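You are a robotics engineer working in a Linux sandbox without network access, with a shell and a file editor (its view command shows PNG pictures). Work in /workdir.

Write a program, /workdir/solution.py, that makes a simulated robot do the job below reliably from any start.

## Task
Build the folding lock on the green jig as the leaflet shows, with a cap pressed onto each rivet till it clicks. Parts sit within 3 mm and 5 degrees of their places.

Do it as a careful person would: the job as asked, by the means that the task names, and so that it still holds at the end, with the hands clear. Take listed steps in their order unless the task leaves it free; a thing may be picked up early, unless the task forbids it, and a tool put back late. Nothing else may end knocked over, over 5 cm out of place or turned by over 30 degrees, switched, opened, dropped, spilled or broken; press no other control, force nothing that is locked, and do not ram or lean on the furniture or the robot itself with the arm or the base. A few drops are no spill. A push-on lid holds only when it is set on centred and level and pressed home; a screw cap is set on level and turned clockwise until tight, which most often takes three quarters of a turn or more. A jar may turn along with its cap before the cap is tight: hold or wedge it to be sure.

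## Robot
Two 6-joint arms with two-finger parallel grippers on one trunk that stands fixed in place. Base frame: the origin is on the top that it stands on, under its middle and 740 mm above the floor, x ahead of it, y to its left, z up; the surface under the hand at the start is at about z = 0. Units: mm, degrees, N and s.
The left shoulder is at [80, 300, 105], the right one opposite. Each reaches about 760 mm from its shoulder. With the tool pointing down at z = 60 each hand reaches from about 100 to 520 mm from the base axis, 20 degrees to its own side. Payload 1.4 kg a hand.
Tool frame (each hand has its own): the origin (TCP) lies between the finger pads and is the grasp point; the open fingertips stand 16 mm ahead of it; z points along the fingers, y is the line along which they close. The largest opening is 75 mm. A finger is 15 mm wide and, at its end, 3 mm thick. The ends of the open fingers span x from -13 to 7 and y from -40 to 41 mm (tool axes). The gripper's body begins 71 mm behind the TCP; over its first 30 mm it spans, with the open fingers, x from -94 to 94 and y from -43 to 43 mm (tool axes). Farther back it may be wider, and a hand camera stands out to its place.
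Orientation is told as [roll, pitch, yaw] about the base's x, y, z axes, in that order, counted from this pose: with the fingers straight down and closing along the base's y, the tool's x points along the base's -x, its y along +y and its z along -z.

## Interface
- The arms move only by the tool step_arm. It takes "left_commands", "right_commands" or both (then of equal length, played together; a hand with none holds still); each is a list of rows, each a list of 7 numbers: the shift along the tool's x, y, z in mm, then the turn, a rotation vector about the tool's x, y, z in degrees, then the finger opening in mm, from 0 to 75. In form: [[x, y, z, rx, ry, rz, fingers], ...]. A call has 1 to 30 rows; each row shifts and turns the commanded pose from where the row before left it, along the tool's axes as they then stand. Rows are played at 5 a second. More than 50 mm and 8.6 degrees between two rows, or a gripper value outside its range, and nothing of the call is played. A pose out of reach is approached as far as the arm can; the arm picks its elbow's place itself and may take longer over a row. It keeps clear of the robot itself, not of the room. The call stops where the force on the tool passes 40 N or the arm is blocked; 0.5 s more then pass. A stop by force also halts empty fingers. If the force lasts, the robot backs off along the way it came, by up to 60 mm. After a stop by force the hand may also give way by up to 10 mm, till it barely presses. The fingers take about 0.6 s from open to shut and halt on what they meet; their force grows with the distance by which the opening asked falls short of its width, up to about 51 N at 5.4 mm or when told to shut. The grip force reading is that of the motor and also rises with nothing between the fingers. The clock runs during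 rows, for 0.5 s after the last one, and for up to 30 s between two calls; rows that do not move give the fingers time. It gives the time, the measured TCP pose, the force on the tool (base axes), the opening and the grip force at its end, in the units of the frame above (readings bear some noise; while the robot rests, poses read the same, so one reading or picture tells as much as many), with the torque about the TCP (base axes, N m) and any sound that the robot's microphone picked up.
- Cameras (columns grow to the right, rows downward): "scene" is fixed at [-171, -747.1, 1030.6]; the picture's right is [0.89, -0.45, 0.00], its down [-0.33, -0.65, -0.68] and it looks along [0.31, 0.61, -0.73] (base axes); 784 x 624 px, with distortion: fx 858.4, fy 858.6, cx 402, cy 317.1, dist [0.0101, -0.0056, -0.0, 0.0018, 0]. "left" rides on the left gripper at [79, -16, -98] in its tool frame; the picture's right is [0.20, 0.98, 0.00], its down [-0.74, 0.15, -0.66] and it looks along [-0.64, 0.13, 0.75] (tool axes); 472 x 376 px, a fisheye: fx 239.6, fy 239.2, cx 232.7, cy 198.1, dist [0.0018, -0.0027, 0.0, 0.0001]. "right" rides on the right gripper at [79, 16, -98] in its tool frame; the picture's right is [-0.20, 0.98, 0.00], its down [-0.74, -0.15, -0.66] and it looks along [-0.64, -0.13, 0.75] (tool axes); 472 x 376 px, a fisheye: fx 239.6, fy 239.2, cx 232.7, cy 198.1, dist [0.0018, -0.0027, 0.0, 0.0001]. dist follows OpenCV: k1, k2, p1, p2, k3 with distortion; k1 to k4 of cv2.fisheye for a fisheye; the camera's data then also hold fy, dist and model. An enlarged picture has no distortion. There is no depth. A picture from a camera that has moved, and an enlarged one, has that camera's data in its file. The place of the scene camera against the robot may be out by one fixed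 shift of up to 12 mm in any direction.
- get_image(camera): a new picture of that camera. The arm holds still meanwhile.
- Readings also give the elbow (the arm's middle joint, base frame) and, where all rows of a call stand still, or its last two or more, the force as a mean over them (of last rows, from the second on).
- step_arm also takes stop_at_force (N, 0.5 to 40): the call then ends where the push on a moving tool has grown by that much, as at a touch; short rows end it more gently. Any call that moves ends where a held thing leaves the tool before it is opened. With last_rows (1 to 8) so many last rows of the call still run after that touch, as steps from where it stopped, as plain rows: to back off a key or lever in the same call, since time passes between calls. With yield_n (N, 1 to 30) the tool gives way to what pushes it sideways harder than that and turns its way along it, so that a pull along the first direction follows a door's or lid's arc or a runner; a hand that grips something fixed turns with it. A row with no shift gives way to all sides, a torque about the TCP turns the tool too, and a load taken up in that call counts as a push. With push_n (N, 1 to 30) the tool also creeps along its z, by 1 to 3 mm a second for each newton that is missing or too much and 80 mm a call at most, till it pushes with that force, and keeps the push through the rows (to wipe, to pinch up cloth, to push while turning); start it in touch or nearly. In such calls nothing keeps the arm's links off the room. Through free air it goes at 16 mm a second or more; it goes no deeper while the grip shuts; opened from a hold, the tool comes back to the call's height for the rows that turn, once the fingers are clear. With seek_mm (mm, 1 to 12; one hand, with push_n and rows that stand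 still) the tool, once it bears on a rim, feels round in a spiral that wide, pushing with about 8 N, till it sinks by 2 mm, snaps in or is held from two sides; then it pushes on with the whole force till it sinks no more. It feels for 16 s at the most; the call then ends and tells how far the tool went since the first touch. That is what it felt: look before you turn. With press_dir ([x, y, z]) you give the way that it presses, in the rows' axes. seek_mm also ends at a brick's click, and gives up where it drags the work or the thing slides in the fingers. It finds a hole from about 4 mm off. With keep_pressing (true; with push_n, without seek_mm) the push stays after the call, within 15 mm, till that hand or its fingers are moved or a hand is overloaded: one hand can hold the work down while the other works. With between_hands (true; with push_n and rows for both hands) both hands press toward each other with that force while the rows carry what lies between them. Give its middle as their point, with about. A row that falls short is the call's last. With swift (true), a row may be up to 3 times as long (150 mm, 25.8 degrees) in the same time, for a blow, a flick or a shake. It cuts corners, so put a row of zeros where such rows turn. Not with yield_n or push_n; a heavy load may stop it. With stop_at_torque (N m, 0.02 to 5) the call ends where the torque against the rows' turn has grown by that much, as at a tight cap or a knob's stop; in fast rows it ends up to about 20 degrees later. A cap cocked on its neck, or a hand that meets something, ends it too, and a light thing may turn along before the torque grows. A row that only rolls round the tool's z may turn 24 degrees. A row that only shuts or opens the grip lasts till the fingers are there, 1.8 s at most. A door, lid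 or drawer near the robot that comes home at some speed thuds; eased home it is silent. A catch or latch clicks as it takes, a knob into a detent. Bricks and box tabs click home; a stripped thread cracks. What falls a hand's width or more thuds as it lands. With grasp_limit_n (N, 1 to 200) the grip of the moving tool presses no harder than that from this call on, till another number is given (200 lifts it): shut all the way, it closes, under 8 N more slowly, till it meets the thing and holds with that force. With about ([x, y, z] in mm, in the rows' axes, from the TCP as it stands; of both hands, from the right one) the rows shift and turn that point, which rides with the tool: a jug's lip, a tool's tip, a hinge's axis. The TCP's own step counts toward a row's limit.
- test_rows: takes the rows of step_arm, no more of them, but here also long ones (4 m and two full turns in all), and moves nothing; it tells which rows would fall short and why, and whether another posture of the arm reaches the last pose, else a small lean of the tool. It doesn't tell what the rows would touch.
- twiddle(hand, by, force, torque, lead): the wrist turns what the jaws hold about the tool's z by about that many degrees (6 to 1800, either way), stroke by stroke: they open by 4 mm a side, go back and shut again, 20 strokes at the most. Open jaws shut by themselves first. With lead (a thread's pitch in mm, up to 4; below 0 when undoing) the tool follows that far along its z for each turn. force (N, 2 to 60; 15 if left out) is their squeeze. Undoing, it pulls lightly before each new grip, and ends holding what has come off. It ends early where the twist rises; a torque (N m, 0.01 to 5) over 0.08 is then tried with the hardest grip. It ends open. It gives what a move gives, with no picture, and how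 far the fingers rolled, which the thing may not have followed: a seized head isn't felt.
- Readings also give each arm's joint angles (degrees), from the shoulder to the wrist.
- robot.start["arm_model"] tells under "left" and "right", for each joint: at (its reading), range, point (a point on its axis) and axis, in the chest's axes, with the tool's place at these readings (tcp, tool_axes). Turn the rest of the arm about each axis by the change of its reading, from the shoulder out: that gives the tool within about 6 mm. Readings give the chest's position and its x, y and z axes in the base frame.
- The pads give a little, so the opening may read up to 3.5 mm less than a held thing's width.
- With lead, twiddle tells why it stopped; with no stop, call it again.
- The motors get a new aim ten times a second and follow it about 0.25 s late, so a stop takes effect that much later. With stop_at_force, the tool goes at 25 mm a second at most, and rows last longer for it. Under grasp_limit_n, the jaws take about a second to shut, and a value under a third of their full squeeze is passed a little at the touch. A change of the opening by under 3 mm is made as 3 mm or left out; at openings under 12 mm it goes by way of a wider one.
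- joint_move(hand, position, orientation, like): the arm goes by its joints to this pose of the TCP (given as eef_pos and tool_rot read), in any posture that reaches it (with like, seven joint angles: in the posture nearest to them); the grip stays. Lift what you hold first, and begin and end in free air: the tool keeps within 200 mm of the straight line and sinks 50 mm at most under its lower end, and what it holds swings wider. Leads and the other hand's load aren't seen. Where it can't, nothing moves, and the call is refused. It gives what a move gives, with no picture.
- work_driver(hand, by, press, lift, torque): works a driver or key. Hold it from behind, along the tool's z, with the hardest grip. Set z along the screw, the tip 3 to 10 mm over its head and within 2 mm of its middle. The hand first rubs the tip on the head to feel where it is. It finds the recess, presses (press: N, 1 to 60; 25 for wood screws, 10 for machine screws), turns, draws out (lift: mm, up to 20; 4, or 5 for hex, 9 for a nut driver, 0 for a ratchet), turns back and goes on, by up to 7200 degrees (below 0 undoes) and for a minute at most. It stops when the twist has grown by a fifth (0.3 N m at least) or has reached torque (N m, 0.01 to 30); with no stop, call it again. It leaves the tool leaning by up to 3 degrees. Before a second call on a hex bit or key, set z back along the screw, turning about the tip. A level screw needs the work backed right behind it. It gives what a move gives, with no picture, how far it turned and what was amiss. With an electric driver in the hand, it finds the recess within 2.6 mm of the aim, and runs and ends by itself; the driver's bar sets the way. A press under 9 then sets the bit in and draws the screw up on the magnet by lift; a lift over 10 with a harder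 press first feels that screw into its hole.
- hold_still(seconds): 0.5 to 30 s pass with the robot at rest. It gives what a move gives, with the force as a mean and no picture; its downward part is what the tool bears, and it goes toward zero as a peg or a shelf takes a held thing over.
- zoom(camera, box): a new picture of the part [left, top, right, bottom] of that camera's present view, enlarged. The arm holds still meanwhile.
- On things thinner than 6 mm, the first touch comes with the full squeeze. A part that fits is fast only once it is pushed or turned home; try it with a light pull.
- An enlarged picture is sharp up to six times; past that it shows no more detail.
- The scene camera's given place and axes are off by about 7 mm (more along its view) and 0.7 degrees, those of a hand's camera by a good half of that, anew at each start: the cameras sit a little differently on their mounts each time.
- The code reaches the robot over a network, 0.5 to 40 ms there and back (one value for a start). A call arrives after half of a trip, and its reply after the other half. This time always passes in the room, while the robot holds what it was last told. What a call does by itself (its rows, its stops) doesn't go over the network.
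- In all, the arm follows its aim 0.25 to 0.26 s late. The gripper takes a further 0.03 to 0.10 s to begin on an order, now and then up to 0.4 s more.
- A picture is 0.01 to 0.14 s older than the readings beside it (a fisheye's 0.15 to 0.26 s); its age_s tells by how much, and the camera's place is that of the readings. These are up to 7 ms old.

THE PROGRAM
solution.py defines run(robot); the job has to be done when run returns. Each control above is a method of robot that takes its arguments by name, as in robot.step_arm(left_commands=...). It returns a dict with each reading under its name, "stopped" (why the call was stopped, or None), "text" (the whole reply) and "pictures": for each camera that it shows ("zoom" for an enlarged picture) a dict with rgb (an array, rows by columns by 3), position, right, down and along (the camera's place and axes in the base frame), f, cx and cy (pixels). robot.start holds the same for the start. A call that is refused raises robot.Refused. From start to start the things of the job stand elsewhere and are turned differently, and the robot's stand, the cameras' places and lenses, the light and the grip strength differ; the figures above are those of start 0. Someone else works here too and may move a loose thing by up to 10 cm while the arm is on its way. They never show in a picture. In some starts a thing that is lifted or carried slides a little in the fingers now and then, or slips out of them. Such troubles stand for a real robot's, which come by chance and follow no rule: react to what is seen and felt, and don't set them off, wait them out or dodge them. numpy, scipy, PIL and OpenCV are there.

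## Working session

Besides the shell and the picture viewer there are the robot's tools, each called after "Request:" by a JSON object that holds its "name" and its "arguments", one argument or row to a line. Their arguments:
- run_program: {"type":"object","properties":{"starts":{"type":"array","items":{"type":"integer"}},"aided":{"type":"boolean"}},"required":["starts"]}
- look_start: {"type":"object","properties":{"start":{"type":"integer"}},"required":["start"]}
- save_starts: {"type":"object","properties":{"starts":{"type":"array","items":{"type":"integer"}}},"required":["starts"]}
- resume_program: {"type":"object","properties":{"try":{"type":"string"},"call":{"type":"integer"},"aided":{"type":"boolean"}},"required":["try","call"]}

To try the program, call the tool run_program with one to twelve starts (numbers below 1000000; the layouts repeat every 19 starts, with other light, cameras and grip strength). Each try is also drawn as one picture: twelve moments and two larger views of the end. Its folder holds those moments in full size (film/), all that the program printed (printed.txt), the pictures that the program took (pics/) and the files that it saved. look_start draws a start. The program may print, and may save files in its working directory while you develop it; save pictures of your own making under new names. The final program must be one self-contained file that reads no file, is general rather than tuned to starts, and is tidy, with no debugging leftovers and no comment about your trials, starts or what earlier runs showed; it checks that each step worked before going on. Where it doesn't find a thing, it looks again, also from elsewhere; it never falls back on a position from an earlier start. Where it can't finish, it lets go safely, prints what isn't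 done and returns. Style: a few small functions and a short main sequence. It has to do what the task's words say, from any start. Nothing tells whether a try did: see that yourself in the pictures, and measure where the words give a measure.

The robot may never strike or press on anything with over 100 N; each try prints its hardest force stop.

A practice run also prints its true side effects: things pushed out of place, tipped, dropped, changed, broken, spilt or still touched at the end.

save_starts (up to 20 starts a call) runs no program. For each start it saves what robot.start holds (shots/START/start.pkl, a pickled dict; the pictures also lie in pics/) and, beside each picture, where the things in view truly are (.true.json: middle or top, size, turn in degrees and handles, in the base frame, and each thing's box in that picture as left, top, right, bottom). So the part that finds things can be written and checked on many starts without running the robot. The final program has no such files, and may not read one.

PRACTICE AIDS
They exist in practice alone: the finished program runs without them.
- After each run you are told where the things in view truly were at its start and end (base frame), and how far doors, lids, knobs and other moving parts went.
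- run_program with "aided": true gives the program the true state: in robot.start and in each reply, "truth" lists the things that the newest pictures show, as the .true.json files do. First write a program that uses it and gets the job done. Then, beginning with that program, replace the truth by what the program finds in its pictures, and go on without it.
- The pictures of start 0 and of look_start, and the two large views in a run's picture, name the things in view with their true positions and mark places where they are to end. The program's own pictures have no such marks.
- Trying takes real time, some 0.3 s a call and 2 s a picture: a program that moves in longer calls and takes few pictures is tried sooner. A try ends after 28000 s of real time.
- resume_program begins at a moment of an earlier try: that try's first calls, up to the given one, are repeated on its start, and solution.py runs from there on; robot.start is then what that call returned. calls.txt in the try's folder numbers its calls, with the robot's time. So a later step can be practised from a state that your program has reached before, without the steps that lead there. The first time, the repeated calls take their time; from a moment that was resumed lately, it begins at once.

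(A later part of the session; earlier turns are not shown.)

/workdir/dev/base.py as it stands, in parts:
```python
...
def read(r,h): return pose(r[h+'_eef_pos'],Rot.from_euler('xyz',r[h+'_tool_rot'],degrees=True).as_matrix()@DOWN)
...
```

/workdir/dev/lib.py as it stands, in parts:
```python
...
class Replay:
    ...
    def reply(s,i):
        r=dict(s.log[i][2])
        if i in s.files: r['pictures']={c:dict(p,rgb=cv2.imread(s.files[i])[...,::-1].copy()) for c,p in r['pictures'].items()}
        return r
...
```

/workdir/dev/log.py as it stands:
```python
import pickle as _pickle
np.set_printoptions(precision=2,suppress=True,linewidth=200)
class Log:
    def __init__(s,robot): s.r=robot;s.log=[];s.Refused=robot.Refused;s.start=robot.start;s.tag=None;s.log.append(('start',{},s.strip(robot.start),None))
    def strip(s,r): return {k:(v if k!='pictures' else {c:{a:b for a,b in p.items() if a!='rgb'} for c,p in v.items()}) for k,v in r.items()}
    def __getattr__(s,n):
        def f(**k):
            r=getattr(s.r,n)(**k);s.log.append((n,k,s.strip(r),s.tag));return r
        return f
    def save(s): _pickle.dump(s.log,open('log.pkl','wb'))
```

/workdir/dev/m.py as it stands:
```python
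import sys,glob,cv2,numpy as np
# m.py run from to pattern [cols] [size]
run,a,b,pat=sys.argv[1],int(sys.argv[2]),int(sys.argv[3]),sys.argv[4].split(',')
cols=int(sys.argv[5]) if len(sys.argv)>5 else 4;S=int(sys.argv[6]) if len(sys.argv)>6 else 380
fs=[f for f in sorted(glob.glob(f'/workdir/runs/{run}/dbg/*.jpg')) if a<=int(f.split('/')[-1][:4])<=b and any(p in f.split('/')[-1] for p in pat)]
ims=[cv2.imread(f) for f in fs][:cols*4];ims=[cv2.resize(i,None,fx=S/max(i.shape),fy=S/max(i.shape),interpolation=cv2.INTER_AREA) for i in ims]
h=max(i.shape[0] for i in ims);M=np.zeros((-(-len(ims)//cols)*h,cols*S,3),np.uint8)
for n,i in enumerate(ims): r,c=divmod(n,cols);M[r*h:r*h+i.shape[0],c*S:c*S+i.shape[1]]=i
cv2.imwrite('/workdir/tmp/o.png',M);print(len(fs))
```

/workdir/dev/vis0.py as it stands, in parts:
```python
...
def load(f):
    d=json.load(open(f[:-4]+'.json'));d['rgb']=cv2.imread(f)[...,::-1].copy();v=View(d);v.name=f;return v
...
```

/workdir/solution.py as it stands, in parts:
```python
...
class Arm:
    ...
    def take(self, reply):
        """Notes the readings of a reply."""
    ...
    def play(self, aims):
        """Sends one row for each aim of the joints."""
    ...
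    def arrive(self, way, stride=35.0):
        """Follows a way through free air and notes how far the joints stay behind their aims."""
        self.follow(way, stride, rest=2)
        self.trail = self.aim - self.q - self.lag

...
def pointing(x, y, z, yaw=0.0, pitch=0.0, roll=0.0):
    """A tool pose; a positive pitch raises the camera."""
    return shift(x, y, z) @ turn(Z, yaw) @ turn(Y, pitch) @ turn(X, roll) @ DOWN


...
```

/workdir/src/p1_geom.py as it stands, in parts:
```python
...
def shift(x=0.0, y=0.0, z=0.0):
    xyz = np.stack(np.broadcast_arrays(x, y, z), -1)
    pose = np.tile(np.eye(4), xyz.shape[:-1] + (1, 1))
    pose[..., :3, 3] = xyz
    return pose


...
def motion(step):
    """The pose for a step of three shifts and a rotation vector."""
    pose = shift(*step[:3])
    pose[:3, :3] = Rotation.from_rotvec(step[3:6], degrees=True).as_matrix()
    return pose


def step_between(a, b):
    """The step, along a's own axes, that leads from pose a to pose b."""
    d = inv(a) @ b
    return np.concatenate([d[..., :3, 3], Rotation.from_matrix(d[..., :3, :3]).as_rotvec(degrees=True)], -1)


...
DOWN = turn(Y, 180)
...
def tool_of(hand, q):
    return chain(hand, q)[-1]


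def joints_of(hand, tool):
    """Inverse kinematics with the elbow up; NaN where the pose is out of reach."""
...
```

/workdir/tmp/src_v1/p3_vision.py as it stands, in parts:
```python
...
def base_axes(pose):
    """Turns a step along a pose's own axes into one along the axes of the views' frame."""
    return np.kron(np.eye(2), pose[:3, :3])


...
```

View /workdir/tmp/o.png

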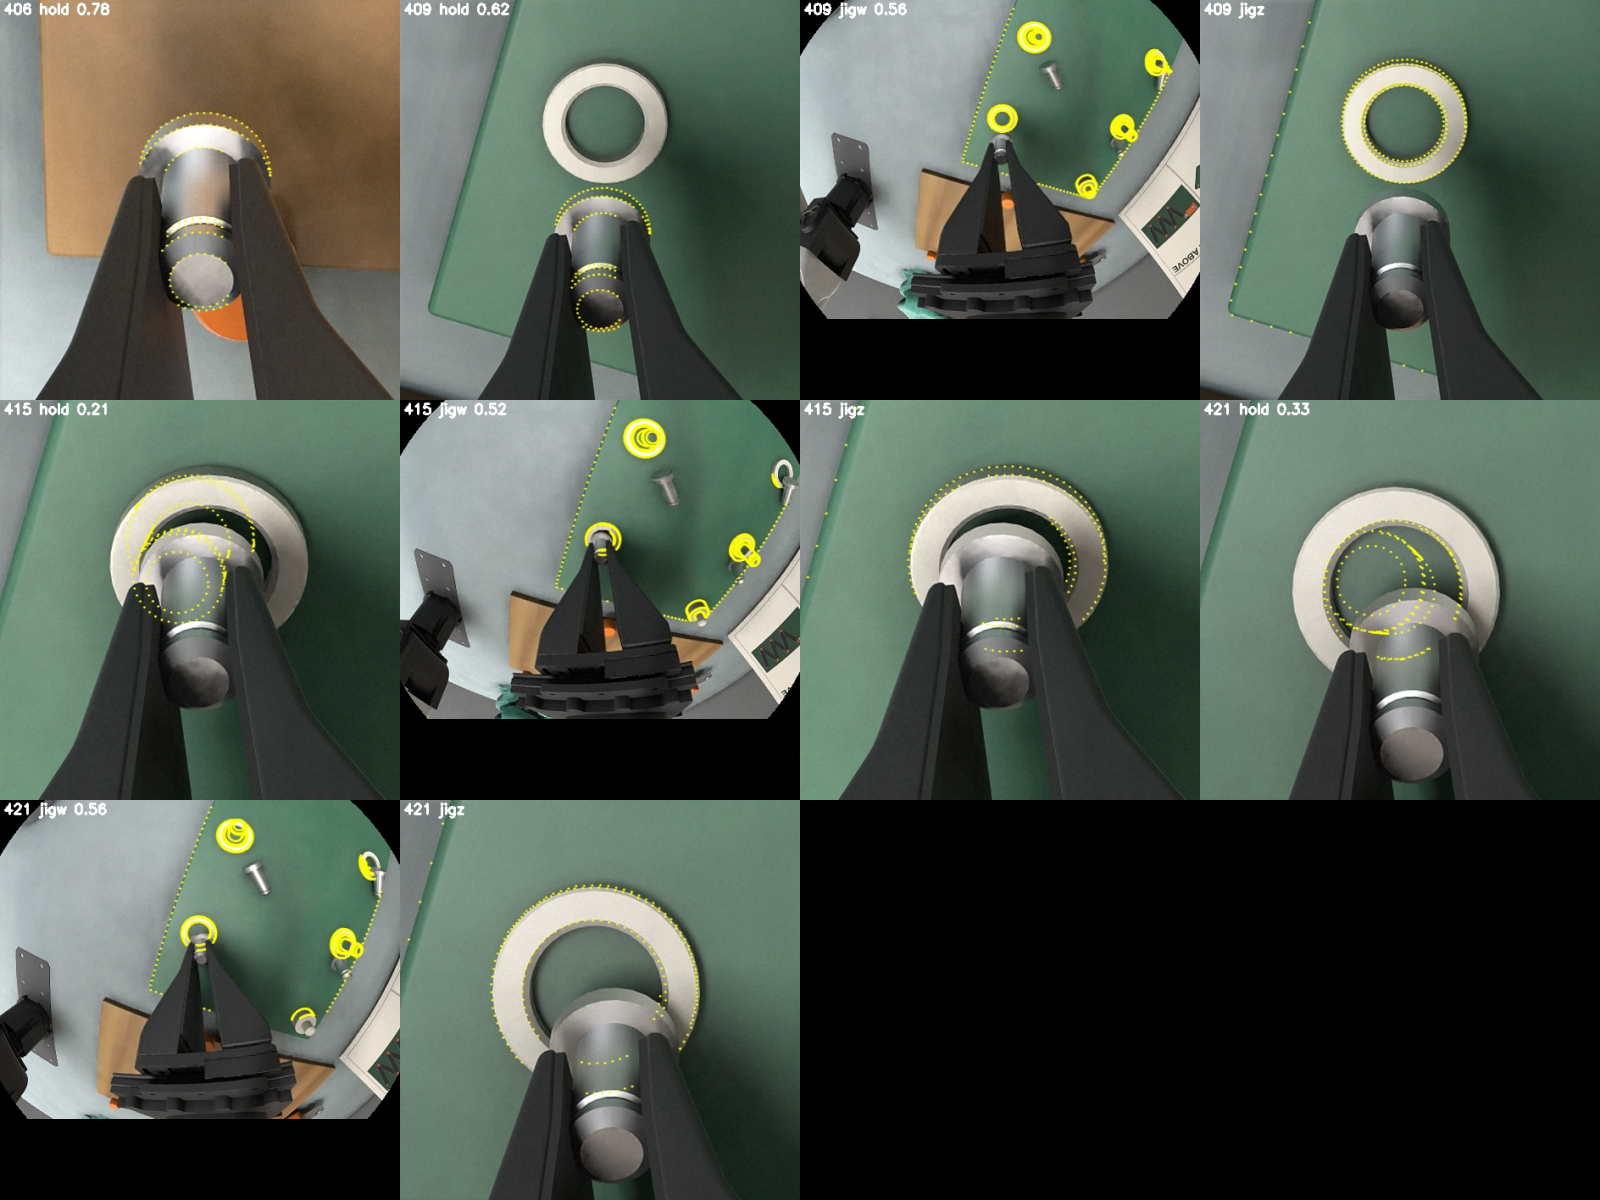

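```bash
cd /workdir; cat > dev/s22.py <<'E'
exec(open('dev/lib.py').read())
def track(run):
    log=pickle.load(open(f'runs/{run}/log.pkl','rb'));out={};cmd={}
    def pose(r,h):
        p=shift(*r[h+'_eef_pos']);p[:3,:3]=Rotation.from_euler('xyz',r[h+'_tool_rot'],degrees=True).as_matrix();return p@DOWN
    for h in('left','right'): cmd[h]=pose(log[0][2],h)
    for i,(n,k,r,tag) in enumerate(log[1:],1):
        if n!='step_arm': continue
        for h in cmd:
            if h+'_commands' in k:
                A=[]
                for row in k[h+'_commands']: cmd[h]=cmd[h]@motion(row);A.append(joints_of(h,cmd[h]))
                if r['stopped']: cmd[h]=pose(r,h)
                out[i]=(h,np.array(A),joints_of(h,pose(r,h)),r)
    return out
if __name__=='__main__':
    T=track(sys.argv[1]);ref=None
    for i in range(int(sys.argv[2]),int(sys.argv[3])):
        if i in T:
            h,A,q,r=T[i]
            if ref is None or i-1 not in T: ref=q;print()
            print(i,len(A),'stroke',(A-A[-1])[np.abs(A-A[-1]).sum(1).argmax()],'aim',A[-1]-ref,'q',q-ref,'e',A[-1]-q,'%.1f'%r['t'])
E
python3 dev/s22.py 017_start38 712 750;python3 dev/s22.py 017_start49 191 220
```

```text
712 6 stroke [ 0.5  -0.8  -1.66  2.16  0.8   0.8 ] aim [ 0.24  0.13 -0.25  0.68 -0.01 -0.31] q [0. 0. 0. 0. 0. 0.] e [ 0.24  0.13 -0.25  0.68 -0.01 -0.31] 1123.2
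713 6 stroke [ 0.5  -0.8  -1.66  2.16  0.8   0.8 ] aim [ 0.36 -0.01 -0.3   0.74  0.17 -0.52] q [ 0.14 -0.28 -0.15  0.07  0.22 -0.55] e [ 0.21  0.27 -0.15  0.67 -0.05  0.03] 1124.9

716 6 stroke [ 0.5  -0.8  -1.67  2.17  0.8   0.8 ] aim [ 0.33  0.2  -0.28  0.64 -0.18 -0.13] q [0. 0. 0. 0. 0. 0.] e [ 0.33  0.2  -0.28  0.64 -0.18 -0.13] 1127.1
717 6 stroke [ 0.5  -0.8  -1.67  2.17  0.8   0.8 ] aim [ 0.54  0.14 -0.4   0.6  -0.3  -0.3 ] q [ 0.35 -0.21 -0.16  0.11 -0.12 -0.37] e [ 0.18  0.34 -0.24  0.49 -0.18  0.07] 1128.8
718 6 stroke [ 0.5  -0.8  -1.67  2.17  0.8   0.8 ] aim [ 0.39  0.27 -0.37  0.46 -0.31 -0.09] q [ 0.26 -0.16  0.15 -0.31 -0.27 -0.28] e [ 0.14  0.44 -0.52  0.77 -0.04  0.18] 1130.6
719 6 stroke [ 0.5  -0.8  -1.67  2.17  0.8   0.8 ] aim [ 0.25  0.37 -0.64  0.73 -0.17  0.02] q [ 0.23  0.17 -0.52  0.2  -0.15 -0.04] e [ 0.02  0.2  -0.12  0.53 -0.02  0.06] 1132.3

722 6 stroke [ 0.5  -0.8  -1.67  2.18  0.8   0.8 ] aim [ 0.12  0.12 -0.3   0.58 -0.12  0.04] q [0. 0. 0. 0. 0. 0.] e [ 0.12  0.12 -0.3   0.58 -0.12  0.04] 1134.5
723 6 stroke [ 0.5  -0.8  -1.67  2.18  0.8   0.8 ] aim [ 0.1   0.05 -0.49  0.63 -0.22  0.02] q [-0.05 -0.21 -0.22  0.02 -0.06  0.12] e [ 0.15  0.26 -0.27  0.6  -0.17 -0.1 ] 1136.3
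724 6 stroke [ 0.5  -0.8  -1.67  2.18  0.8   0.8 ] aim [ 0.13  0.18 -0.46  0.65 -0.27 -0.12] q [ 0.03  0.03  0.1  -0.27 -0.21 -0.24] e [ 0.1   0.15 -0.56  0.92 -0.06  0.13] 1138.0
725 6 stroke [ 0.5  -0.8  -1.67  2.18  0.8   0.8 ] aim [ 0.16  0.07 -0.75  0.97 -0.16  0.11] q [ 0.17 -0.06 -0.43  0.2  -0.1   0.01] e [-0.01  0.13 -0.32  0.76 -0.07  0.1 ] 1139.7

728 6 stroke [ 0.5  -0.8  -1.67  2.18  0.8   0.8 ] aim [ 0.1   0.14 -0.41  0.56 -0.    0.21] q [0. 0. 0. 0. 0. 0.] e [ 0.1   0.14 -0.41  0.56 -0.    0.21] 1141.9
729 6 stroke [ 0.5  -0.8  -1.67  2.18  0.8   0.8 ] aim [ 0.12  0.14 -0.5   0.35  0.06  0.31] q [-0.01  0.25 -0.42 -0.11  0.18  0.19] e [ 0.13 -0.11 -0.09  0.47 -0.12  0.12] 1143.6
730 6 stroke [ 0.5  -0.8  -1.67  2.18  0.8   0.8 ] aim [ 0.14 -0.1  -0.18  0.26 -0.06  0.23] q [ 0.07 -0.29  0.15 -0.37 -0.09  0.1 ] e [ 0.07  0.19 -0.32  0.63  0.03  0.13] 1145.4
731 6 stroke [ 0.5  -0.8  -1.67  2.18  0.8   0.8 ] aim [ 0.16  0.19 -0.42  0.42  0.09  0.24] q [ 0.09 -0.03 -0.12 -0.19  0.09 -0.01] e [ 0.06  0.23 -0.3   0.62 -0.01  0.25] 1147.1

734 8 stroke [ 0.03 -1.24 -3.36  4.68  0.09 -0.15] aim [ 0.25  0.64  0.69 -0.88 -0.11  0.42] q [0. 0. 0. 0. 0. 0.] e [ 0.25  0.64  0.69 -0.88 -0.11  0.42] 1149.7
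735 2 stroke [ 0.  0. -0.  0.  0.  0.] aim [ 0.25  1.14  1.01 -1.64 -0.37  0.38] q [-0.01 -0.09  0.33 -0.46  0.03  0.  ] e [ 0.26  1.23  0.68 -1.17 -0.4   0.37] 1150.7
736 10 stroke [ 0.03  1.61  3.1  -4.69 -0.09  0.16] aim [ 0.31 -0.95 -3.04  4.43 -0.1   0.35] q [ 0.29 -1.12 -2.75  3.85  0.04  0.3 ] e [ 0.02  0.17 -0.29  0.58 -0.14  0.05] 1153.2

739 6 stroke [ 0.5  -0.8  -1.64  2.16  0.8   0.8 ] aim [ 0.05  0.07 -0.67  0.86  0.09  0.37] q [0. 0. 0. 0. 0. 0.] e [ 0.05  0.07 -0.67  0.86  0.09  0.37] 1155.3
740 6 stroke [ 0.5  -0.8  -1.64  2.16  0.8   0.8 ] aim [-0.16 -0.03 -1.05  1.15  0.32  0.7 ] q [-0.16 -0.47 -0.46  0.28  0.32  0.41] e [ 0.01  0.43 -0.59  0.87  0.01  0.28] 1157.1
741 6 stroke [ 0.5  -0.8  -1.64  2.16  0.8   0.8 ] aim [-0.2   0.33 -0.97  1.16  0.24  0.61] q [-0.31  0.17 -0.48  0.36  0.13  0.4 ] e [ 0.11  0.16 -0.49  0.8   0.11  0.21] 1158.8
742 6 stroke [ 0.5  -0.8  -1.64  2.16  0.8   0.8 ] aim [-0.1   0.06 -0.87  1.09  0.34  0.53] q [-0.2  -0.11 -0.33  0.23  0.3   0.19] e [ 0.1   0.18 -0.54  0.86  0.04  0.34] 1160.5

745 6 stroke [ 0.5  -0.8  -1.64  2.16  0.8   0.8 ] aim [ 0.11  0.06 -0.65  0.89 -0.02  0.31] q [0. 0. 0. 0. 0. 0.] e [ 0.11  0.06 -0.65  0.89 -0.02  0.31] 1162.7
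746 6 stroke [ 0.5  -0.8  -1.64  2.16  0.8   0.8 ] aim [ 0.24 -0.05 -0.76  0.91 -0.08  0.28] q [ 0.19 -0.27 -0.02 -0.04 -0.27 -0.21] e [ 0.05  0.22 -0.74  0.95  0.19  0.49] 1164.5
747 6 stroke [ 0.5  -0.8  -1.64  2.16  0.8   0.8 ] aim [ 0.2   0.11 -0.85  0.98  0.13  0.45] q [ 0.31 -0.25 -0.19  0.12  0.01 -0.03] e [-0.12  0.36 -0.67  0.86  0.12  0.49] 1166.2
748 6 stroke [ 0.5  -0.8  -1.64  2.16  0.8   0.8 ] aim [ 0.03  0.25 -0.78  0.89  0.06  0.45] q [ 0.1  -0.18 -0.   -0.01 -0.08  0.08] e [-0.08  0.42 -0.77  0.9   0.15  0.37] 1167.9

191 8 stroke [ 0.1  -1.69 -4.98  6.5  -0.35  0.38] aim [-0.04  0.18 -0.08 -0.1  -0.17 -0.23] q [0. 0. 0. 0. 0. 0.] e [-0.04  0.18 -0.08 -0.1  -0.17 -0.23] 349.8
192 6 stroke [ 0.5  -0.8  -1.63  2.11  0.8   0.8 ] aim [-0.31  0.04  0.38 -0.36 -0.33 -0.24] q [-0.23 -0.16  0.27 -0.1  -0.3   0.04] e [-0.07  0.19  0.12 -0.26 -0.03 -0.28] 351.5
193 6 stroke [ 0.5  -0.8  -1.63  2.11  0.8   0.8 ] aim [-0.57  0.06  0.58 -0.52 -0.19 -0.3 ] q [-0.58 -0.43  0.68 -0.37 -0.01 -0.14] e [ 0.01  0.48 -0.1  -0.16 -0.18 -0.16] 353.2
194 6 stroke [ 0.5  -0.8  -1.63  2.11  0.8   0.8 ] aim [-0.49  0.34  0.36 -0.42 -0.34 -0.18] q [-0.47  0.03  0.06  0.   -0.3  -0.11] e [-0.02  0.32  0.29 -0.42 -0.04 -0.07] 354.9

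197 6 stroke [ 0.5  -0.8  -1.68  2.12  0.8   0.8 ] aim [-0.08  0.22  0.45 -0.63 -0.07  0.01] q [0. 0. 0. 0. 0. 0.] e [-0.08  0.22  0.45 -0.63 -0.07  0.01] 356.9
198 6 stroke [ 0.5  -0.8  -1.68  2.12  0.8   0.8 ] aim [ 0.    0.13  0.61 -0.83 -0.1   0.08] q [ 0.03 -0.15  0.93 -0.76 -0.09  0.27] e [-0.03  0.27 -0.33 -0.07 -0.01 -0.19] 358.7
199 7 stroke [ 0.5  -0.8  -1.68  2.12  0.8   0.8 ] aim [ 0.05  0.18 -0.17 -0.27 -0.04 -0.11] q [ 0.01 -0.29  0.07 -0.46  0.08  0.22] e [ 0.03  0.47 -0.24  0.2  -0.12 -0.33] 360.6
200 6 stroke [ 0.5  -0.8  -1.68  2.12  0.8   0.8 ] aim [ 0.09  0.37 -0.09 -0.01 -0.16 -0.25] q [ 0.02  0.3  -0.38  0.28  0.01  0.1 ] e [ 0.07  0.07  0.29 -0.29 -0.17 -0.35] 362.3

203 9 stroke [  6.03  -0.27  -3.95   3.97 -12.16  -5.62] aim [ 0.08  0.5  -0.34  0.1  -0.34 -0.41] q [0. 0. 0. 0. 0. 0.] e [ 0.08  0.5  -0.34  0.1  -0.34 -0.41] 364.9
204 6 stroke [ 0.5  -0.8  -1.48  2.09  0.8   0.8 ] aim [-0.13  0.93 -0.98  0.48 -0.51 -0.47] q [-0.09  0.85 -1.47  1.11 -0.45 -0.1 ] e [-0.05  0.08  0.48 -0.62 -0.05 -0.36] 366.7
205 6 stroke [ 0.5  -0.8  -1.48  2.09  0.8   0.8 ] aim [-0.26  0.51 -0.15 -0.24 -0.22 -0.42] q [-0.13  0.06 -0.11  0.09 -0.11 -0.14] e [-0.13  0.44 -0.04 -0.32 -0.11 -0.28] 368.4
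206 6 stroke [ 0.5  -0.8  -1.48  2.09  0.8   0.8 ] aim [-0.34  0.87 -0.68  0.07 -0.28 -0.34] q [-0.32  0.63 -0.38  0.17  0.16  0.06] e [-0.02  0.25 -0.29 -0.11 -0.44 -0.4 ] 370.1

209 9 stroke [  5.68  -4.    -2.05   1.88 -13.67  -7.01] aim [-0.06  0.13 -0.16 -0.3   0.05 -0.28] q [0. 0. 0. 0. 0. 0.] e [-0.06  0.13 -0.16 -0.3   0.05 -0.28] 372.7
210 6 stroke [ 0.5  -0.86 -1.11  1.99  0.8   0.8 ] aim [-0.09  0.01 -0.03 -0.5   0.54 -0.16] q [-0.08  0.02  0.1  -0.42  0.54  0.46] e [-0.02 -0.01 -0.13 -0.07  0.01 -0.63] 374.5
211 6 stroke [ 0.5  -0.86 -1.11  1.99  0.8   0.8 ] aim [-0.05 -0.13  0.   -0.27  0.5  -0.51] q [-0.11 -0.21  0.13 -0.07  0.66  0.02] e [ 0.06  0.08 -0.13 -0.19 -0.16 -0.53] 376.2
212 6 stroke [ 0.5  -0.86 -1.11  1.99  0.8   0.8 ] aim [ 0.02 -0.04  0.01 -0.39  0.33 -0.41] q [-0.01  0.11 -0.54  0.19  0.69  0.12] e [ 0.03 -0.15  0.54 -0.57 -0.36 -0.52] 378.0

215 6 stroke [ 0.5  -0.88 -1.09  1.99  0.8   0.8 ] aim [ 0.04  0.14 -0.11 -0.02 -0.35 -0.26] q [0. 0. 0. 0. 0. 0.] e [ 0.04  0.14 -0.11 -0.02 -0.35 -0.26] 379.9
216 6 stroke [ 0.5  -0.88 -1.09  1.99  0.8   0.8 ] aim [ 0.1   0.43 -0.76  0.54 -0.33 -0.  ] q [ 0.07  0.35 -0.97  0.85 -0.36  0.12] e [ 0.02  0.08  0.21 -0.31  0.02 -0.12] 381.7
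217 6 stroke [ 0.5  -0.88 -1.09  1.99  0.8   0.8 ] aim [ 0.15  0.37 -0.45  0.24  0.04  0.14] q [-0.    0.34 -0.29  0.27  0.5   0.53] e [ 0.16  0.03 -0.15 -0.03 -0.46 -0.39] 383.4
218 6 stroke [ 0.5  -0.88 -1.09  1.99  0.8   0.8 ] aim [ 0.21  0.32 -0.8   0.53 -0.45 -0.13] q [ 0.29  0.2  -0.83  0.8  -0.34  0.15] e [-0.08  0.12  0.03 -0.27 -0.11 -0.28] 385.2
219 3 stroke [ 0.06 -0.31 -0.38  0.68 -0.18 -0.05] aim [ 0.08  0.94 -0.04 -0.84 -0.1  -0.03] q [-0.02  0.88 -0.61 -0.1   0.4   0.24] e [ 0.11  0.06  0.57 -0.74 -0.49 -0.27] 386.5
```

```bash
cd /workdir; cat > dev/s23.py <<'E'
__name__='x';exec(open('dev/s22.py').read())
for run in sys.argv[1:]:
    T=track(run);D=[];Q=[];Z0=[]
    for i in T:
        if i-1 in T and T[i-1][0]==T[i][0]:
            h,A,q,r=T[i];_,A0,q0,_=T[i-1]
            if len(A)==6 and len(A0)==6 and abs(abs((A-A[-1])[:,0]).max()-.5)<.01:
                e=lambda a,q:(lambda c,m:step_between(m,c)@base_axes(m).T)(tool_of(h,a),tool_of(h,q))
                D.append(np.r_[e(A[-1],q)-e(A0[-1],q0)]);Q.append(np.r_[A[-1]-q-(A0[-1]-q0),A[-1]-A0[-1]])
            if len(A)==3 and np.ptp(np.vstack([A,A0[-1:]]),axis=0).max()<1e-6: Z0.append(q-q0)
    D=np.array(D);Q=np.array(Q);print(run,len(D),'cart sd',D.std(0)/2**.5,'joint sd',Q[:,:6].std(0)/2**.5)
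    print(np.corrcoef(Q[:,:6].T));print(np.corrcoef(D.T))
    print('slope of de on daim',[round(np.polyfit(Q[:,6+j],Q[:,j],1)[0],2) for j in range(6)])
    print('still',np.array(Z0)[:8])
E
python3 dev/s23.py 017_start38 017_start39
```

```text
017_start38 164 cart sd [0.32 0.37 0.56 0.11 0.11 0.1 ] joint sd [0.05 0.12 0.17 0.14 0.1  0.12]
[[ 1.   -0.09 -0.15  0.17 -0.44 -0.37]
 [-0.09  1.   -0.58  0.51  0.02  0.09]
 [-0.15 -0.58  1.   -0.88  0.02 -0.19]
 [ 0.17  0.51 -0.88  1.   -0.08  0.13]
 [-0.44  0.02  0.02 -0.08  1.    0.3 ]
 [-0.37  0.09 -0.19  0.13  0.3   1.  ]]
[[ 1.   -0.1   0.46 -0.07 -0.38  0.11]
 [-0.1   1.    0.04  0.32  0.03 -0.07]
 [ 0.46  0.04  1.   -0.13 -0.43  0.24]
 [-0.07  0.32 -0.13  1.    0.16  0.07]
 [-0.38  0.03 -0.43  0.16  1.   -0.32]
 [ 0.11 -0.07  0.24  0.07 -0.32  1.  ]]
slope of de on daim [np.float64(-0.14), np.float64(-0.33), np.float64(-0.48), np.float64(-0.41), np.float64(-0.44), np.float64(-0.43)]
still [[-0.04  0.   -0.   -0.1   0.    0.02]
 [-0.06 -0.01  0.06 -0.18  0.21  0.04]
 [-0.02 -0.16  0.29 -0.26 -0.18  0.04]
 [-0.08  0.07 -0.05  0.06  0.08  0.11]
 [-0.03 -0.06  0.09 -0.13  0.01  0.03]
 [-0.18 -0.    0.01  0.07  0.2   0.09]
 [-0.14  0.11  0.12 -0.08  0.09  0.18]
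 [-0.05 -0.21  0.67 -0.62 -0.03  0.1 ]]
017_start39 113 cart sd [0.62 0.46 0.88 0.16 0.21 0.12] joint sd [0.07 0.13 0.2  0.22 0.21 0.14]
[[ 1.    0.1   0.04  0.06 -0.28 -0.38]
 [ 0.1   1.   -0.41  0.3   0.   -0.37]
 [ 0.04 -0.41  1.   -0.84 -0.21  0.22]
 [ 0.06  0.3  -0.84  1.    0.32 -0.23]
 [-0.28  0.   -0.21  0.32  1.    0.05]
 [-0.38 -0.37  0.22 -0.23  0.05  1.  ]]
[[ 1.   -0.01  0.39  0.03 -0.7  -0.07]
 [-0.01  1.    0.15  0.45  0.03  0.01]
 [ 0.39  0.15  1.    0.16 -0.41  0.1 ]
 [ 0.03  0.45  0.16  1.    0.1  -0.09]
 [-0.7   0.03 -0.41  0.1   1.   -0.11]
 [-0.07  0.01  0.1  -0.09 -0.11  1.  ]]
slope of de on daim [np.float64(0.15), np.float64(0.04), np.float64(-0.32), np.float64(-0.06), np.float64(0.36), np.float64(-0.43)]
still [[-0.03 -0.    0.15 -0.12 -0.1  -0.06]
 [ 0.   -0.06  0.16 -0.37 -0.02 -0.27]
 [-0.03 -0.13  0.2  -0.27 -0.4   0.08]
 [ 0.01  0.   -0.    0.01  0.   -0.02]
 [-0.12  0.13 -0.09 -0.19  0.    0.24]
 [-0.02  0.07  0.26 -0.31  0.2   0.03]
 [-0.13  0.24  0.01 -0.   -0.02  0.29]
 [-0.05 -0.25  0.23 -0.06  0.01 -0.01]]
```

```bash
cd /workdir; cat > dev/e11.py <<'E'
def run(robot):
    arm=Arm(robot,'right');arm.arrive([joints_of('right',pointing(380,-120,80,-40,6))])
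    def P(): return arm.tool
    def series(name,f,n=14):
        out=[];p0=P()
        for i in range(n): f(i);out.append(step_between(p0,P())@base_axes(p0).T)
        out=np.array(out);print(name,'sd',out.std(0),'diff sd',np.diff(out,axis=0).std(0));return out
    print(series('still1',lambda i:arm.play([arm.aim]))[:6,:3].ravel())
    series('still4',lambda i:arm.play([arm.aim]*4))
    series('still12',lambda i:arm.play([arm.aim]*12),8)
    series('hold',lambda i:arm.take(robot.hold_still(seconds=1)),5)
    a0=arm.aim;t0=tool_of('right',a0)
    print(series('down .5',lambda i:arm.play([joints_of('right',shift(z=-.5*(i+1))@t0)]))[:,:3].T)
    up=joints_of('right',shift(z=8)@t0)
    series('updown fast',lambda i:arm.play([up,up,a0]))
    series('updown fast rest',lambda i:arm.play([up,up,a0,a0,a0]))
    series('updown slow',lambda i:arm.play([up,up,*np.linspace(up,a0,9)[1:]]))
    series('updown slow taper',lambda i:arm.play([up,up,*[a0+(up-a0)*f for f in(.6,.35,.2,.1,.05,0)]]))
    def two(i): arm.play([up]);arm.play([a0])
    series('two calls',two)
    print(arm.reply['text'])
E
cat src/p*.py dev/log.py dev/e11.py > solution.py
```

```text
(no output)
```

Request:
{"name": "run_program", "arguments": {
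  "starts": [39,38],
  "aided": true
}}

```text
start 39: the program ran to its end; ended at 193 s after 140 calls; force stops 0; side effects: none; picture: runs/018_start39/film.png
truly, at the start (base frame, mm): green link jig middle [355.0, 65.0, 19.0], turned -90.0 degrees; steel rivet middle [289.0, -315.0, 22.0], turned -42.0 degrees; steel rivet middle [266.0, -254.0, 22.0], turned -114.0 degrees; steel rivet middle [301.0, -375.0, 7.0], turned -145.0 degrees; steel rivet middle [474.0, -226.0, 22.0], turned 119.0 degrees; steel rivet middle [302.0, -205.0, 22.0], turned 25.0 degrees; steel rivet middle [394.0, -345.0, 22.0], turned -57.0 degrees; black link middle [255.0, 385.0, 21.0], turned -90.0 degrees; black link middle [303.0, 385.0, 21.0], turned -90.0 degrees; black link middle [351.0, 385.0, 21.0], turned -90.0 degrees; black link middle [399.0, 385.0, 21.0], turned -90.0 degrees; black link middle [447.0, 385.0, 21.0], turned -90.0 degrees; black link middle [495.0, 385.0, 21.0], turned -90.0 degrees; orange lock head middle [493.0, -340.0, 24.0], turned -22.0 degrees; orange rivet cap middle [242.0, -343.0, 15.0], turned -80.0 degrees; orange rivet cap middle [194.0, -383.0, 9.0], turned 150.0 degrees
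truly, at the end (base frame, mm): green link jig middle [355.0, 65.0, 19.0], turned -90.0 degrees; steel rivet middle [289.0, -315.0, 22.0], turned -42.0 degrees; steel rivet middle [266.0, -254.0, 22.0], turned -114.0 degrees; steel rivet middle [301.0, -375.0, 7.0], turned -145.0 degrees; steel rivet middle [474.0, -226.0, 22.0], turned 119.0 degrees; steel rivet middle [302.0, -205.0, 22.0], turned 25.0 degrees; steel rivet middle [394.0, -345.0, 22.0], turned -57.0 degrees; black link middle [255.0, 385.0, 21.0], turned -90.0 degrees; black link middle [303.0, 385.0, 21.0], turned -90.0 degrees; black link middle [351.0, 385.0, 21.0], turned -90.0 degrees; black link middle [399.0, 385.0, 21.0], turned -90.0 degrees; black link middle [447.0, 385.0, 21.0], turned -90.0 degrees; black link middle [495.0, 385.0, 21.0], turned -90.0 degrees; orange lock head middle [493.0, -340.0, 24.0], turned -22.0 degrees; orange rivet cap middle [242.0, -343.0, 15.0], turned -80.0 degrees; orange rivet cap middle [194.0, -383.0, 9.0], turned 150.0 degrees
still1 sd [0.   0.   0.03 0.   0.   0.  ] diff sd [0.   0.   0.03 0.   0.   0.  ]
[-0.11 -0.01 -0.1  -0.11 -0.01 -0.1  -0.11 -0.01 -0.1  -0.11 -0.01 -0.1  -0.11 -0.01 -0.1  -0.11 -0.01 -0.1 ]
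still4 sd [0.04 0.06 0.05 0.04 0.03 0.01] diff sd [0.02 0.03 0.03 0.02 0.02 0.  ]
still12 sd [0.   0.   0.05 0.   0.   0.  ] diff sd [0.   0.   0.03 0.   0.   0.  ]
hold sd [0.03 0.03 0.05 0.   0.   0.01] diff sd [0.02 0.02 0.04 0.   0.   0.01]
down .5 sd [0.36 0.35 1.41 0.04 0.08 0.04] diff sd [0.31 0.18 0.42 0.04 0.06 0.06]
[[-0.   -0.1  -0.1   0.57  0.46  0.1   0.2   0.2   0.63  0.85  0.55  0.55  0.55  1.2 ]
 [ 0.   -0.    0.4   0.63  0.64  0.39  0.69  0.69  0.93  1.07  0.92  0.92  0.92  1.17]
 [ 0.    0.   -0.   -0.3  -0.3  -1.2  -1.6  -1.6  -2.01 -2.31 -3.2  -3.2  -3.2  -4.51]]
updown fast sd [0.56 0.25 1.1  0.06 0.1  0.05] diff sd [0.61 0.27 1.61 0.07 0.15 0.04]
updown fast rest sd [0.36 0.13 0.75 0.04 0.09 0.03] diff sd [0.57 0.16 0.64 0.04 0.13 0.05]
updown slow sd [0.43 0.26 0.71 0.05 0.08 0.04] diff sd [0.57 0.29 1.02 0.06 0.13 0.04]
updown slow taper sd [0.5  0.24 0.69 0.04 0.1  0.03] diff sd [0.73 0.29 0.96 0.06 0.14 0.04]
two calls sd [0.52 0.26 0.79 0.05 0.12 0.05] diff sd [0.59 0.24 1.22 0.06 0.14 0.05]
t: 193.4
left_eef_pos: [397.5, 296.6, 103.2]
left_tool_rot: [-0.3, 1.2, 0.0]
left_contact_force: [0.4, -0.2, -0.6]
left_moment: [-0.01, 0.01, 0.01]
left_opening: 75.0
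left_grip_force: 0.0
left_joint angles: [0.4, 25.7, 0.0, 78.2, 77.3, 89.7, 0.3]
left_elbow: [194.1, 299.0, 343.1]
right_eef_pos: [379.9, -120.0, 80.5]
right_tool_rot: [0.0, 5.8, -40.2]
right_contact_force: [4.0, 1.2, 0.8]
right_moment: [-0.01, 0.0, 0.02]
right_opening: 75.0
right_grip_force: 0.2
right_joint angles: [21.0, 28.2, 0.0, 80.7, 73.9, 84.9, 61.1]
right_elbow: [195.2, -247.9, 338.2]
right joints allow a turn about the tool's z of: [50.0, -190.0]
chest position: [0.1, 0.0, 104.9]
chest axes: [[1.0, 0.0, 0.0], [0.0, 1.0, 0.0], [0.0, 0.0, 1.0]]

start 38: the program ran to its end; ended at 196 s after 140 calls; force stops 0; side effects: none; picture: runs/018_start38/film.png
truly, at the start (base frame, mm): green link jig middle [252.0, 102.0, 19.0], turned 179.0 degrees; steel rivet middle [412.0, -115.0, 22.0], turned 50.0 degrees; steel rivet middle [300.0, -179.0, 22.0], turned 56.0 degrees; steel rivet middle [277.0, -274.0, 22.0], turned -165.0 degrees; steel rivet middle [316.0, -296.0, 22.0], turned -161.0 degrees; steel rivet middle [274.0, -98.0, 14.0], turned 56.0 degrees; steel rivet middle [240.0, -230.0, 22.0], turned 109.0 degrees; black link middle [205.0, 435.0, 21.0], turned -90.0 degrees; black link middle [253.0, 435.0, 21.0], turned -90.0 degrees; black link middle [301.0, 435.0, 21.0], turned -90.0 degrees; black link middle [349.0, 435.0, 21.0], turned -90.0 degrees; black link middle [397.0, 435.0, 21.0], turned -90.0 degrees; black link middle [445.0, 435.0, 21.0], turned -90.0 degrees; orange lock head middle [437.0, -205.0, 24.0], turned -90.0 degrees; orange rivet cap middle [386.0, -186.0, 15.0], turned -14.0 degrees; orange rivet cap middle [221.0, -119.0, 15.0], turned 22.0 degrees
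truly, at the end (base frame, mm): green link jig middle [252.0, 102.0, 19.0], turned 179.0 degrees; steel rivet middle [412.0, -115.0, 22.0], turned 50.0 degrees; steel rivet middle [300.0, -179.0, 22.0], turned 56.0 degrees; steel rivet middle [277.0, -274.0, 22.0], turned -165.0 degrees; steel rivet middle [316.0, -296.0, 22.0], turned -161.0 degrees; steel rivet middle [274.0, -98.0, 14.0], turned 56.0 degrees; steel rivet middle [240.0, -230.0, 22.0], turned 109.0 degrees; black link middle [205.0, 435.0, 21.0], turned -90.0 degrees; black link middle [253.0, 435.0, 21.0], turned -90.0 degrees; black link middle [301.0, 435.0, 21.0], turned -90.0 degrees; black link middle [349.0, 435.0, 21.0], turned -90.0 degrees; black link middle [397.0, 435.0, 21.0], turned -90.0 degrees; black link middle [445.0, 435.0, 21.0], turned -90.0 degrees; orange lock head middle [437.0, -205.0, 24.0], turned -90.0 degrees; orange rivet cap middle [386.0, -186.0, 15.0], turned -14.0 degrees; orange rivet cap middle [221.0, -119.0, 15.0], turned 22.0 degrees
still1 sd [0.05 0.03 0.   0.03 0.04 0.  ] diff sd [0.02 0.02 0.   0.02 0.02 0.  ]
[ 0.08  0.03 -0.    0.08  0.03 -0.    0.08  0.03 -0.    0.08  0.03 -0.    0.08  0.03 -0.    0.08  0.03 -0.  ]
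still4 sd [0.04 0.06 0.   0.   0.   0.  ] diff sd [0.02 0.03 0.   0.   0.   0.  ]
still12 sd [0.   0.05 0.04 0.   0.   0.  ] diff sd [0.   0.03 0.03 0.   0.   0.  ]
hold sd [0. 0. 0. 0. 0. 0.] diff sd [0. 0. 0. 0. 0. 0.]
down .5 sd [0.25 0.08 1.74 0.03 0.08 0.04] diff sd [0.25 0.1  0.4  0.03 0.07 0.04]
[[-0.24 -0.36 -0.28 -0.36 -0.29 -0.23 -0.23 -0.67 -0.59 -0.23 -0.35 -0.13 -0.17  0.46]
 [-0.08  0.09  0.12  0.09 -0.12  0.04  0.04  0.01  0.04  0.01 -0.04  0.07  0.06  0.2 ]
 [-0.1  -0.4  -0.9  -0.9  -1.6  -1.9  -1.9  -3.4  -3.6  -4.3  -4.3  -4.7  -4.8  -5.3 ]]
updown fast sd [0.3  0.18 0.35 0.03 0.05 0.04] diff sd [0.46 0.24 0.58 0.05 0.09 0.03]
updown fast rest sd [0.4  0.14 0.37 0.04 0.07 0.03] diff sd [0.37 0.17 0.45 0.05 0.08 0.04]
updown slow sd [0.31 0.13 0.46 0.04 0.08 0.03] diff sd [0.42 0.16 0.7  0.05 0.12 0.04]
updown slow taper sd [0.35 0.15 0.4  0.04 0.06 0.04] diff sd [0.3  0.18 0.52 0.06 0.07 0.04]
two calls sd [0.31 0.22 0.44 0.03 0.06 0.04] diff sd [0.54 0.22 0.79 0.04 0.11 0.06]
t: 196.0
left_eef_pos: [397.0, 297.0, 114.3]
left_tool_rot: [-0.1, 1.5, 0.0]
left_contact_force: [0.6, -0.4, 0.0]
left_moment: [-0.03, 0.01, 0.01]
left_opening: 75.0
left_grip_force: 0.0
left_joint angles: [0.4, 25.8, 0.0, 75.6, 80.1, 89.9, 0.4]
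left_elbow: [195.1, 299.1, 342.9]
right_eef_pos: [379.7, -120.3, 79.9]
right_tool_rot: [-0.2, 5.9, -40.1]
right_contact_force: [1.3, 0.7, 2.3]
right_moment: [0.01, 0.06, -0.02]
right_opening: 75.0
right_grip_force: 0.1
right_joint angles: [21.0, 28.4, 0.0, 80.5, 74.2, 84.9, 61.0]
right_elbow: [196.3, -248.0, 336.9]
right joints allow a turn about the tool's z of: [50.0, -190.0]
chest position: [-0.1, 0.2, 105.1]
chest axes: [[1.0, 0.0, 0.0], [0.0, 1.0, 0.0], [0.0, 0.0, 1.0]]
```

```bash
cd /workdir; cat > dev/s24.py <<'E'
__name__='x';exec(open('dev/s22.py').read())
for run in sys.argv[1:]:
    T=track(run)
    for i,(h,A,q,r) in T.items():
        if r['stopped'] or 'out of reach' in r['text']:
            print(run,i,h,len(A),'aim',A[-1],'q',q,'tcp',tool_of(h,A[-1])[:3,3],[l for l in r['text'].split('\n') if ':' not in l[:24] or 'reach' in l or 'stop' in l])
E
python3 dev/s24.py 017_start54 017_start49 017_start39 017_start38; grep -n "BUILD\|pick\|down\|Troub" runs/017_start39/printed.txt | cut -c1-110 | head -50; grep -A8 "pick left link" runs/017_start38/printed.txt | head -50; grep -B1 -A4 "BUILD left link 1" runs/017_start38/printed.txt; grep "seat" runs/017_start38/printed.txt | tail -1
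```

```text
017_start54 388 right 12 aim [120.19   1.43 133.11  66.68 -34.07  55.58] q [ 99.92  -8.85 131.    68.3  -13.5   80.15] tcp [  90.67 -107.65   70.41] ["right hand out of reach, approached as far as the arm can: row 6 (row 6: the arm would meet the robot's body; short by 4.0 mm and 6.0 degrees)", "right joints allow a turn about the tool's z of: [0.0, -30.0]"]
017_start54 392 right 8 aim [131.71  24.69 129.55  73.17 -50.33  28.52] q [101.58  -9.66 129.03  71.6  -14.78  78.22] tcp [ 69.86 -98.49  67.77] ["right hand out of reach, approached as far as the arm can: row 2 (row 2: the arm would meet the robot's body; short by 4.0 mm and 4.0 degrees)", "right joints allow a turn about the tool's z of: [0.0, -30.0]"]
017_start54 396 right 8 aim [132.25  54.59 120.49  90.57 -62.55  -5.66] q [101.39  -9.57 128.87  72.04 -14.95  78.37] tcp [ 61.14 -84.76  50.95] ["right hand out of reach, approached as far as the arm can: row 2 (row 2: the arm would meet the robot's body; short by 6.0 mm and 6.0 degrees)", "right joints allow a turn about the tool's z of: [0.0, -30.0]"]
017_start49 452 right 8 aim [ 13.43  18.4  132.39  40.76  30.58 -62.23] q [ 11.46  17.23 125.69  55.25  44.74 -57.34] tcp [ 242.34 -135.03  -18.33] ["right joints allow a turn about the tool's z of: [60.0, -190.0]", 'stops so far: 1, the hardest at 44 N', 'stopped in row 5 (right hand): the force on the tool passed its limit at 44 N (the readings are from after the stop); the commanded pose is now the measured one']
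017_start49 456 right 13 aim [110.01 -10.63 140.82  51.8  -42.26  88.88] q [ 96.23  -4.85 139.57  51.49 -30.06  67.51] tcp [130.47 -71.59  84.82] ["right hand out of reach, approached as far as the arm can: row 5 (row 5: the arm would meet the robot's body; short by 6.0 mm and 4.0 degrees)", "right joints allow a turn about the tool's z of: [200.0, -50.0]", 'stops so far: 1, the hardest at 44 N']
017_start49 459 right 10 aim [127.35 -21.24 148.32  51.01 -51.38 110.74] q [100.07  -9.42 135.66  59.79 -32.7   70.65] tcp [ 76.67 -65.35 106.17] ["right hand out of reach, approached as far as the arm can: row 3 (row 3: the arm would meet the robot's body; short by 6.0 mm and 5.0 degrees)", "right joints allow a turn about the tool's z of: [0.0, -40.0]", 'stops so far: 1, the hardest at 44 N']
2:[133] pick right rivet [ 285.85 -210.92   22.01] tilt 1 ypr [120.   6.  -1.]
6:[144] down right [180.  70.   0.] tilt 0 ypr [-180.    6.    0.]
9:[150] pick left rivet [180.    70.    12.43] tilt 0 ypr [45.  6.  0.]
13:[162] BUILD left rivet 1 ypr [75.  6. -0.] t=325 real 282
49:[236] pick right rivet [ 271.86 -320.11   21.93] tilt 0 ypr [104.  12.  -0.]
53:[246] BUILD right rivet 2 ypr [-45.  12.   0.] t=436 real 413
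72:[284] pick right rivet [ 249.6 -259.8   22. ] tilt 0 ypr [121.  12.  -0.]
76:[291] BUILD right rivet 3 ypr [165.  12.  -0.] t=503 real 479
112:[365] pick right rivet [ 378.   -351.17   21.81] tilt 1 ypr [88.  6. -0.]
116:[375] BUILD right rivet 4 ypr [165.   6.  -0.] t=616 real 596
135:[413] pick right rivet [ 458.04 -232.24   21.86] tilt 1 ypr [121.   6.  -0.]
139:[421] BUILD right rivet 5 ypr [150.   6.  -0.] t=677 real 660
158:[459] pick right rivet [ 283.78 -380.11    6.34] tilt 99 ypr [-96.  -3.  15.]
162:[469] down right [  99.37 -136.14    8.56] tilt 99 ypr [29. -3. -0.]
165:[476] pick left rivet [ 110.   -130.      6.62] tilt 99 ypr [30. 39.  0.]
167:Trouble: a rivet is no longer where it was
169:[541] pick left rivet [ 115.17 -138.98    5.17] tilt 98 ypr [37. 38. -0.]
173:[551] down left [200. -60.   0.] tilt 0 ypr [-91. -42.   0.]
175:[553] down left [200. -60.   0.] tilt 0 ypr [-90. -47.   0.]
177:[555] down left [200. -60.   0.] tilt 0 ypr [-90. -41.  -0.]
179:[557] down left [200. -60.   0.] tilt 0 ypr [-90. -44.   0.]
181:[559] down left [200. -60.   0.] tilt 0 ypr [-75. -38.   0.]
183:[561] down left [200. -60.   0.] tilt 0 ypr [-91. -42.   0.]
185:[563] down left [99.37 93.86  8.56] tilt 99 ypr [29. 19. -0.]
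187:[565] down left [200. -60.   0.] tilt 0 ypr [-90. -42.   0.]
189:[567] down left [200. -60.   0.] tilt 0 ypr [-75. -34.  -0.]
191:[569] down left [200. -60.   0.] tilt 0 ypr [-75. -38.  -0.]
194:[576] pick right rivet [200.   -60.    12.43] tilt 0 ypr [165.   6.   0.]
196:Trouble: no rivet came nearer to its place
197:[581] pick right rivet [198.28 -52.43  12.89] tilt 0 ypr [164.   6.  -0.]
201:[589] BUILD right rivet 6 ypr [150.   6.   0.] t=979 real 961
253:Trouble: rivet 6 does not go in
[509] pick left link [205.8  438.94  18.36] tilt 1 ypr [90.  1. -1.]
[512]   examine 0.77 [-0.41 -1.65  3.01  1.84 -0.04  0.07]
[514]   approach x2 [ 0.25  0.47 -0.52 -0.22 -0.33  0.12]
[518]   hold 0.78 w23.1 [-0.84  0.24  1.9  -0.38 -0.66 -0.02]
[518] BUILD left link 1 ypr [-73.   1.  -0.] t=865 real 831
[521]   hold 0.75 w23.1 [ 0.3  -0.07 -0.74 -1.51  0.56 -0.03]
[521]   jig 0.51 at tool [-0.2   0.27 -0.83] [ 0.14  0.14 -0.17]
[525]   approach x4 [-0.17 -0.05 -0.68 -0.16  0.    0.09]
[527]   hold 0.73 w23.1 [-0.26  0.25  1.97 -1.17 -1.62 -0.01]
--
[614] pick left link [302.55 438.46  18.83] tilt 0 ypr [90.  0. -0.]
[616]   examine 0.72 [-0.02 -0.75  2.64  1.47  0.53  0.3 ]
[620]   approach x4 [ 0.37 -0.35  0.27  0.03  0.   -0.18]
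[624]   hold 0.67 w23.1 [ 0.24  0.26  0.84 -0.35 -0.63  0.15]
[624] BUILD left link 3 ypr [-73.   1.  -0.] t=1007 real 969
[627]   hold 0.77 w23.1 [ 0.29 -0.07 -0.76 -1.75  0.6  -0.07]
[627]   jig 0.49 at tool [-0.11  0.06 -1.15] [ 0.11  0.14 -0.18]
[631]   approach x4 [-0.65  1.66 -1.27 -0.06 -0.01 -0.1 ]
[633]   hold 0.74 w23.1 [ 0.02  0.08 -0.07 -1.16  0.12 -0.01]
[518]   hold 0.78 w23.1 [-0.84  0.24  1.9  -0.38 -0.66 -0.02]
[518] BUILD left link 1 ypr [-73.   1.  -0.] t=865 real 831
[521]   hold 0.75 w23.1 [ 0.3  -0.07 -0.74 -1.51  0.56 -0.03]
[521]   jig 0.51 at tool [-0.2   0.27 -0.83] [ 0.14  0.14 -0.17]
[525]   approach x4 [-0.17 -0.05 -0.68 -0.16  0.    0.09]
[527]   hold 0.73 w23.1 [-0.26  0.25  1.97 -1.17 -1.62 -0.01]
[614]   seat 0.79 [ 4.   -0.67  0.56] tilt 1.2 yaw -0.8
```

```bash
cd /workdir; python3 dev/m.py 017_start54 368 387 hold,exam 5 320
```

```text
4
```

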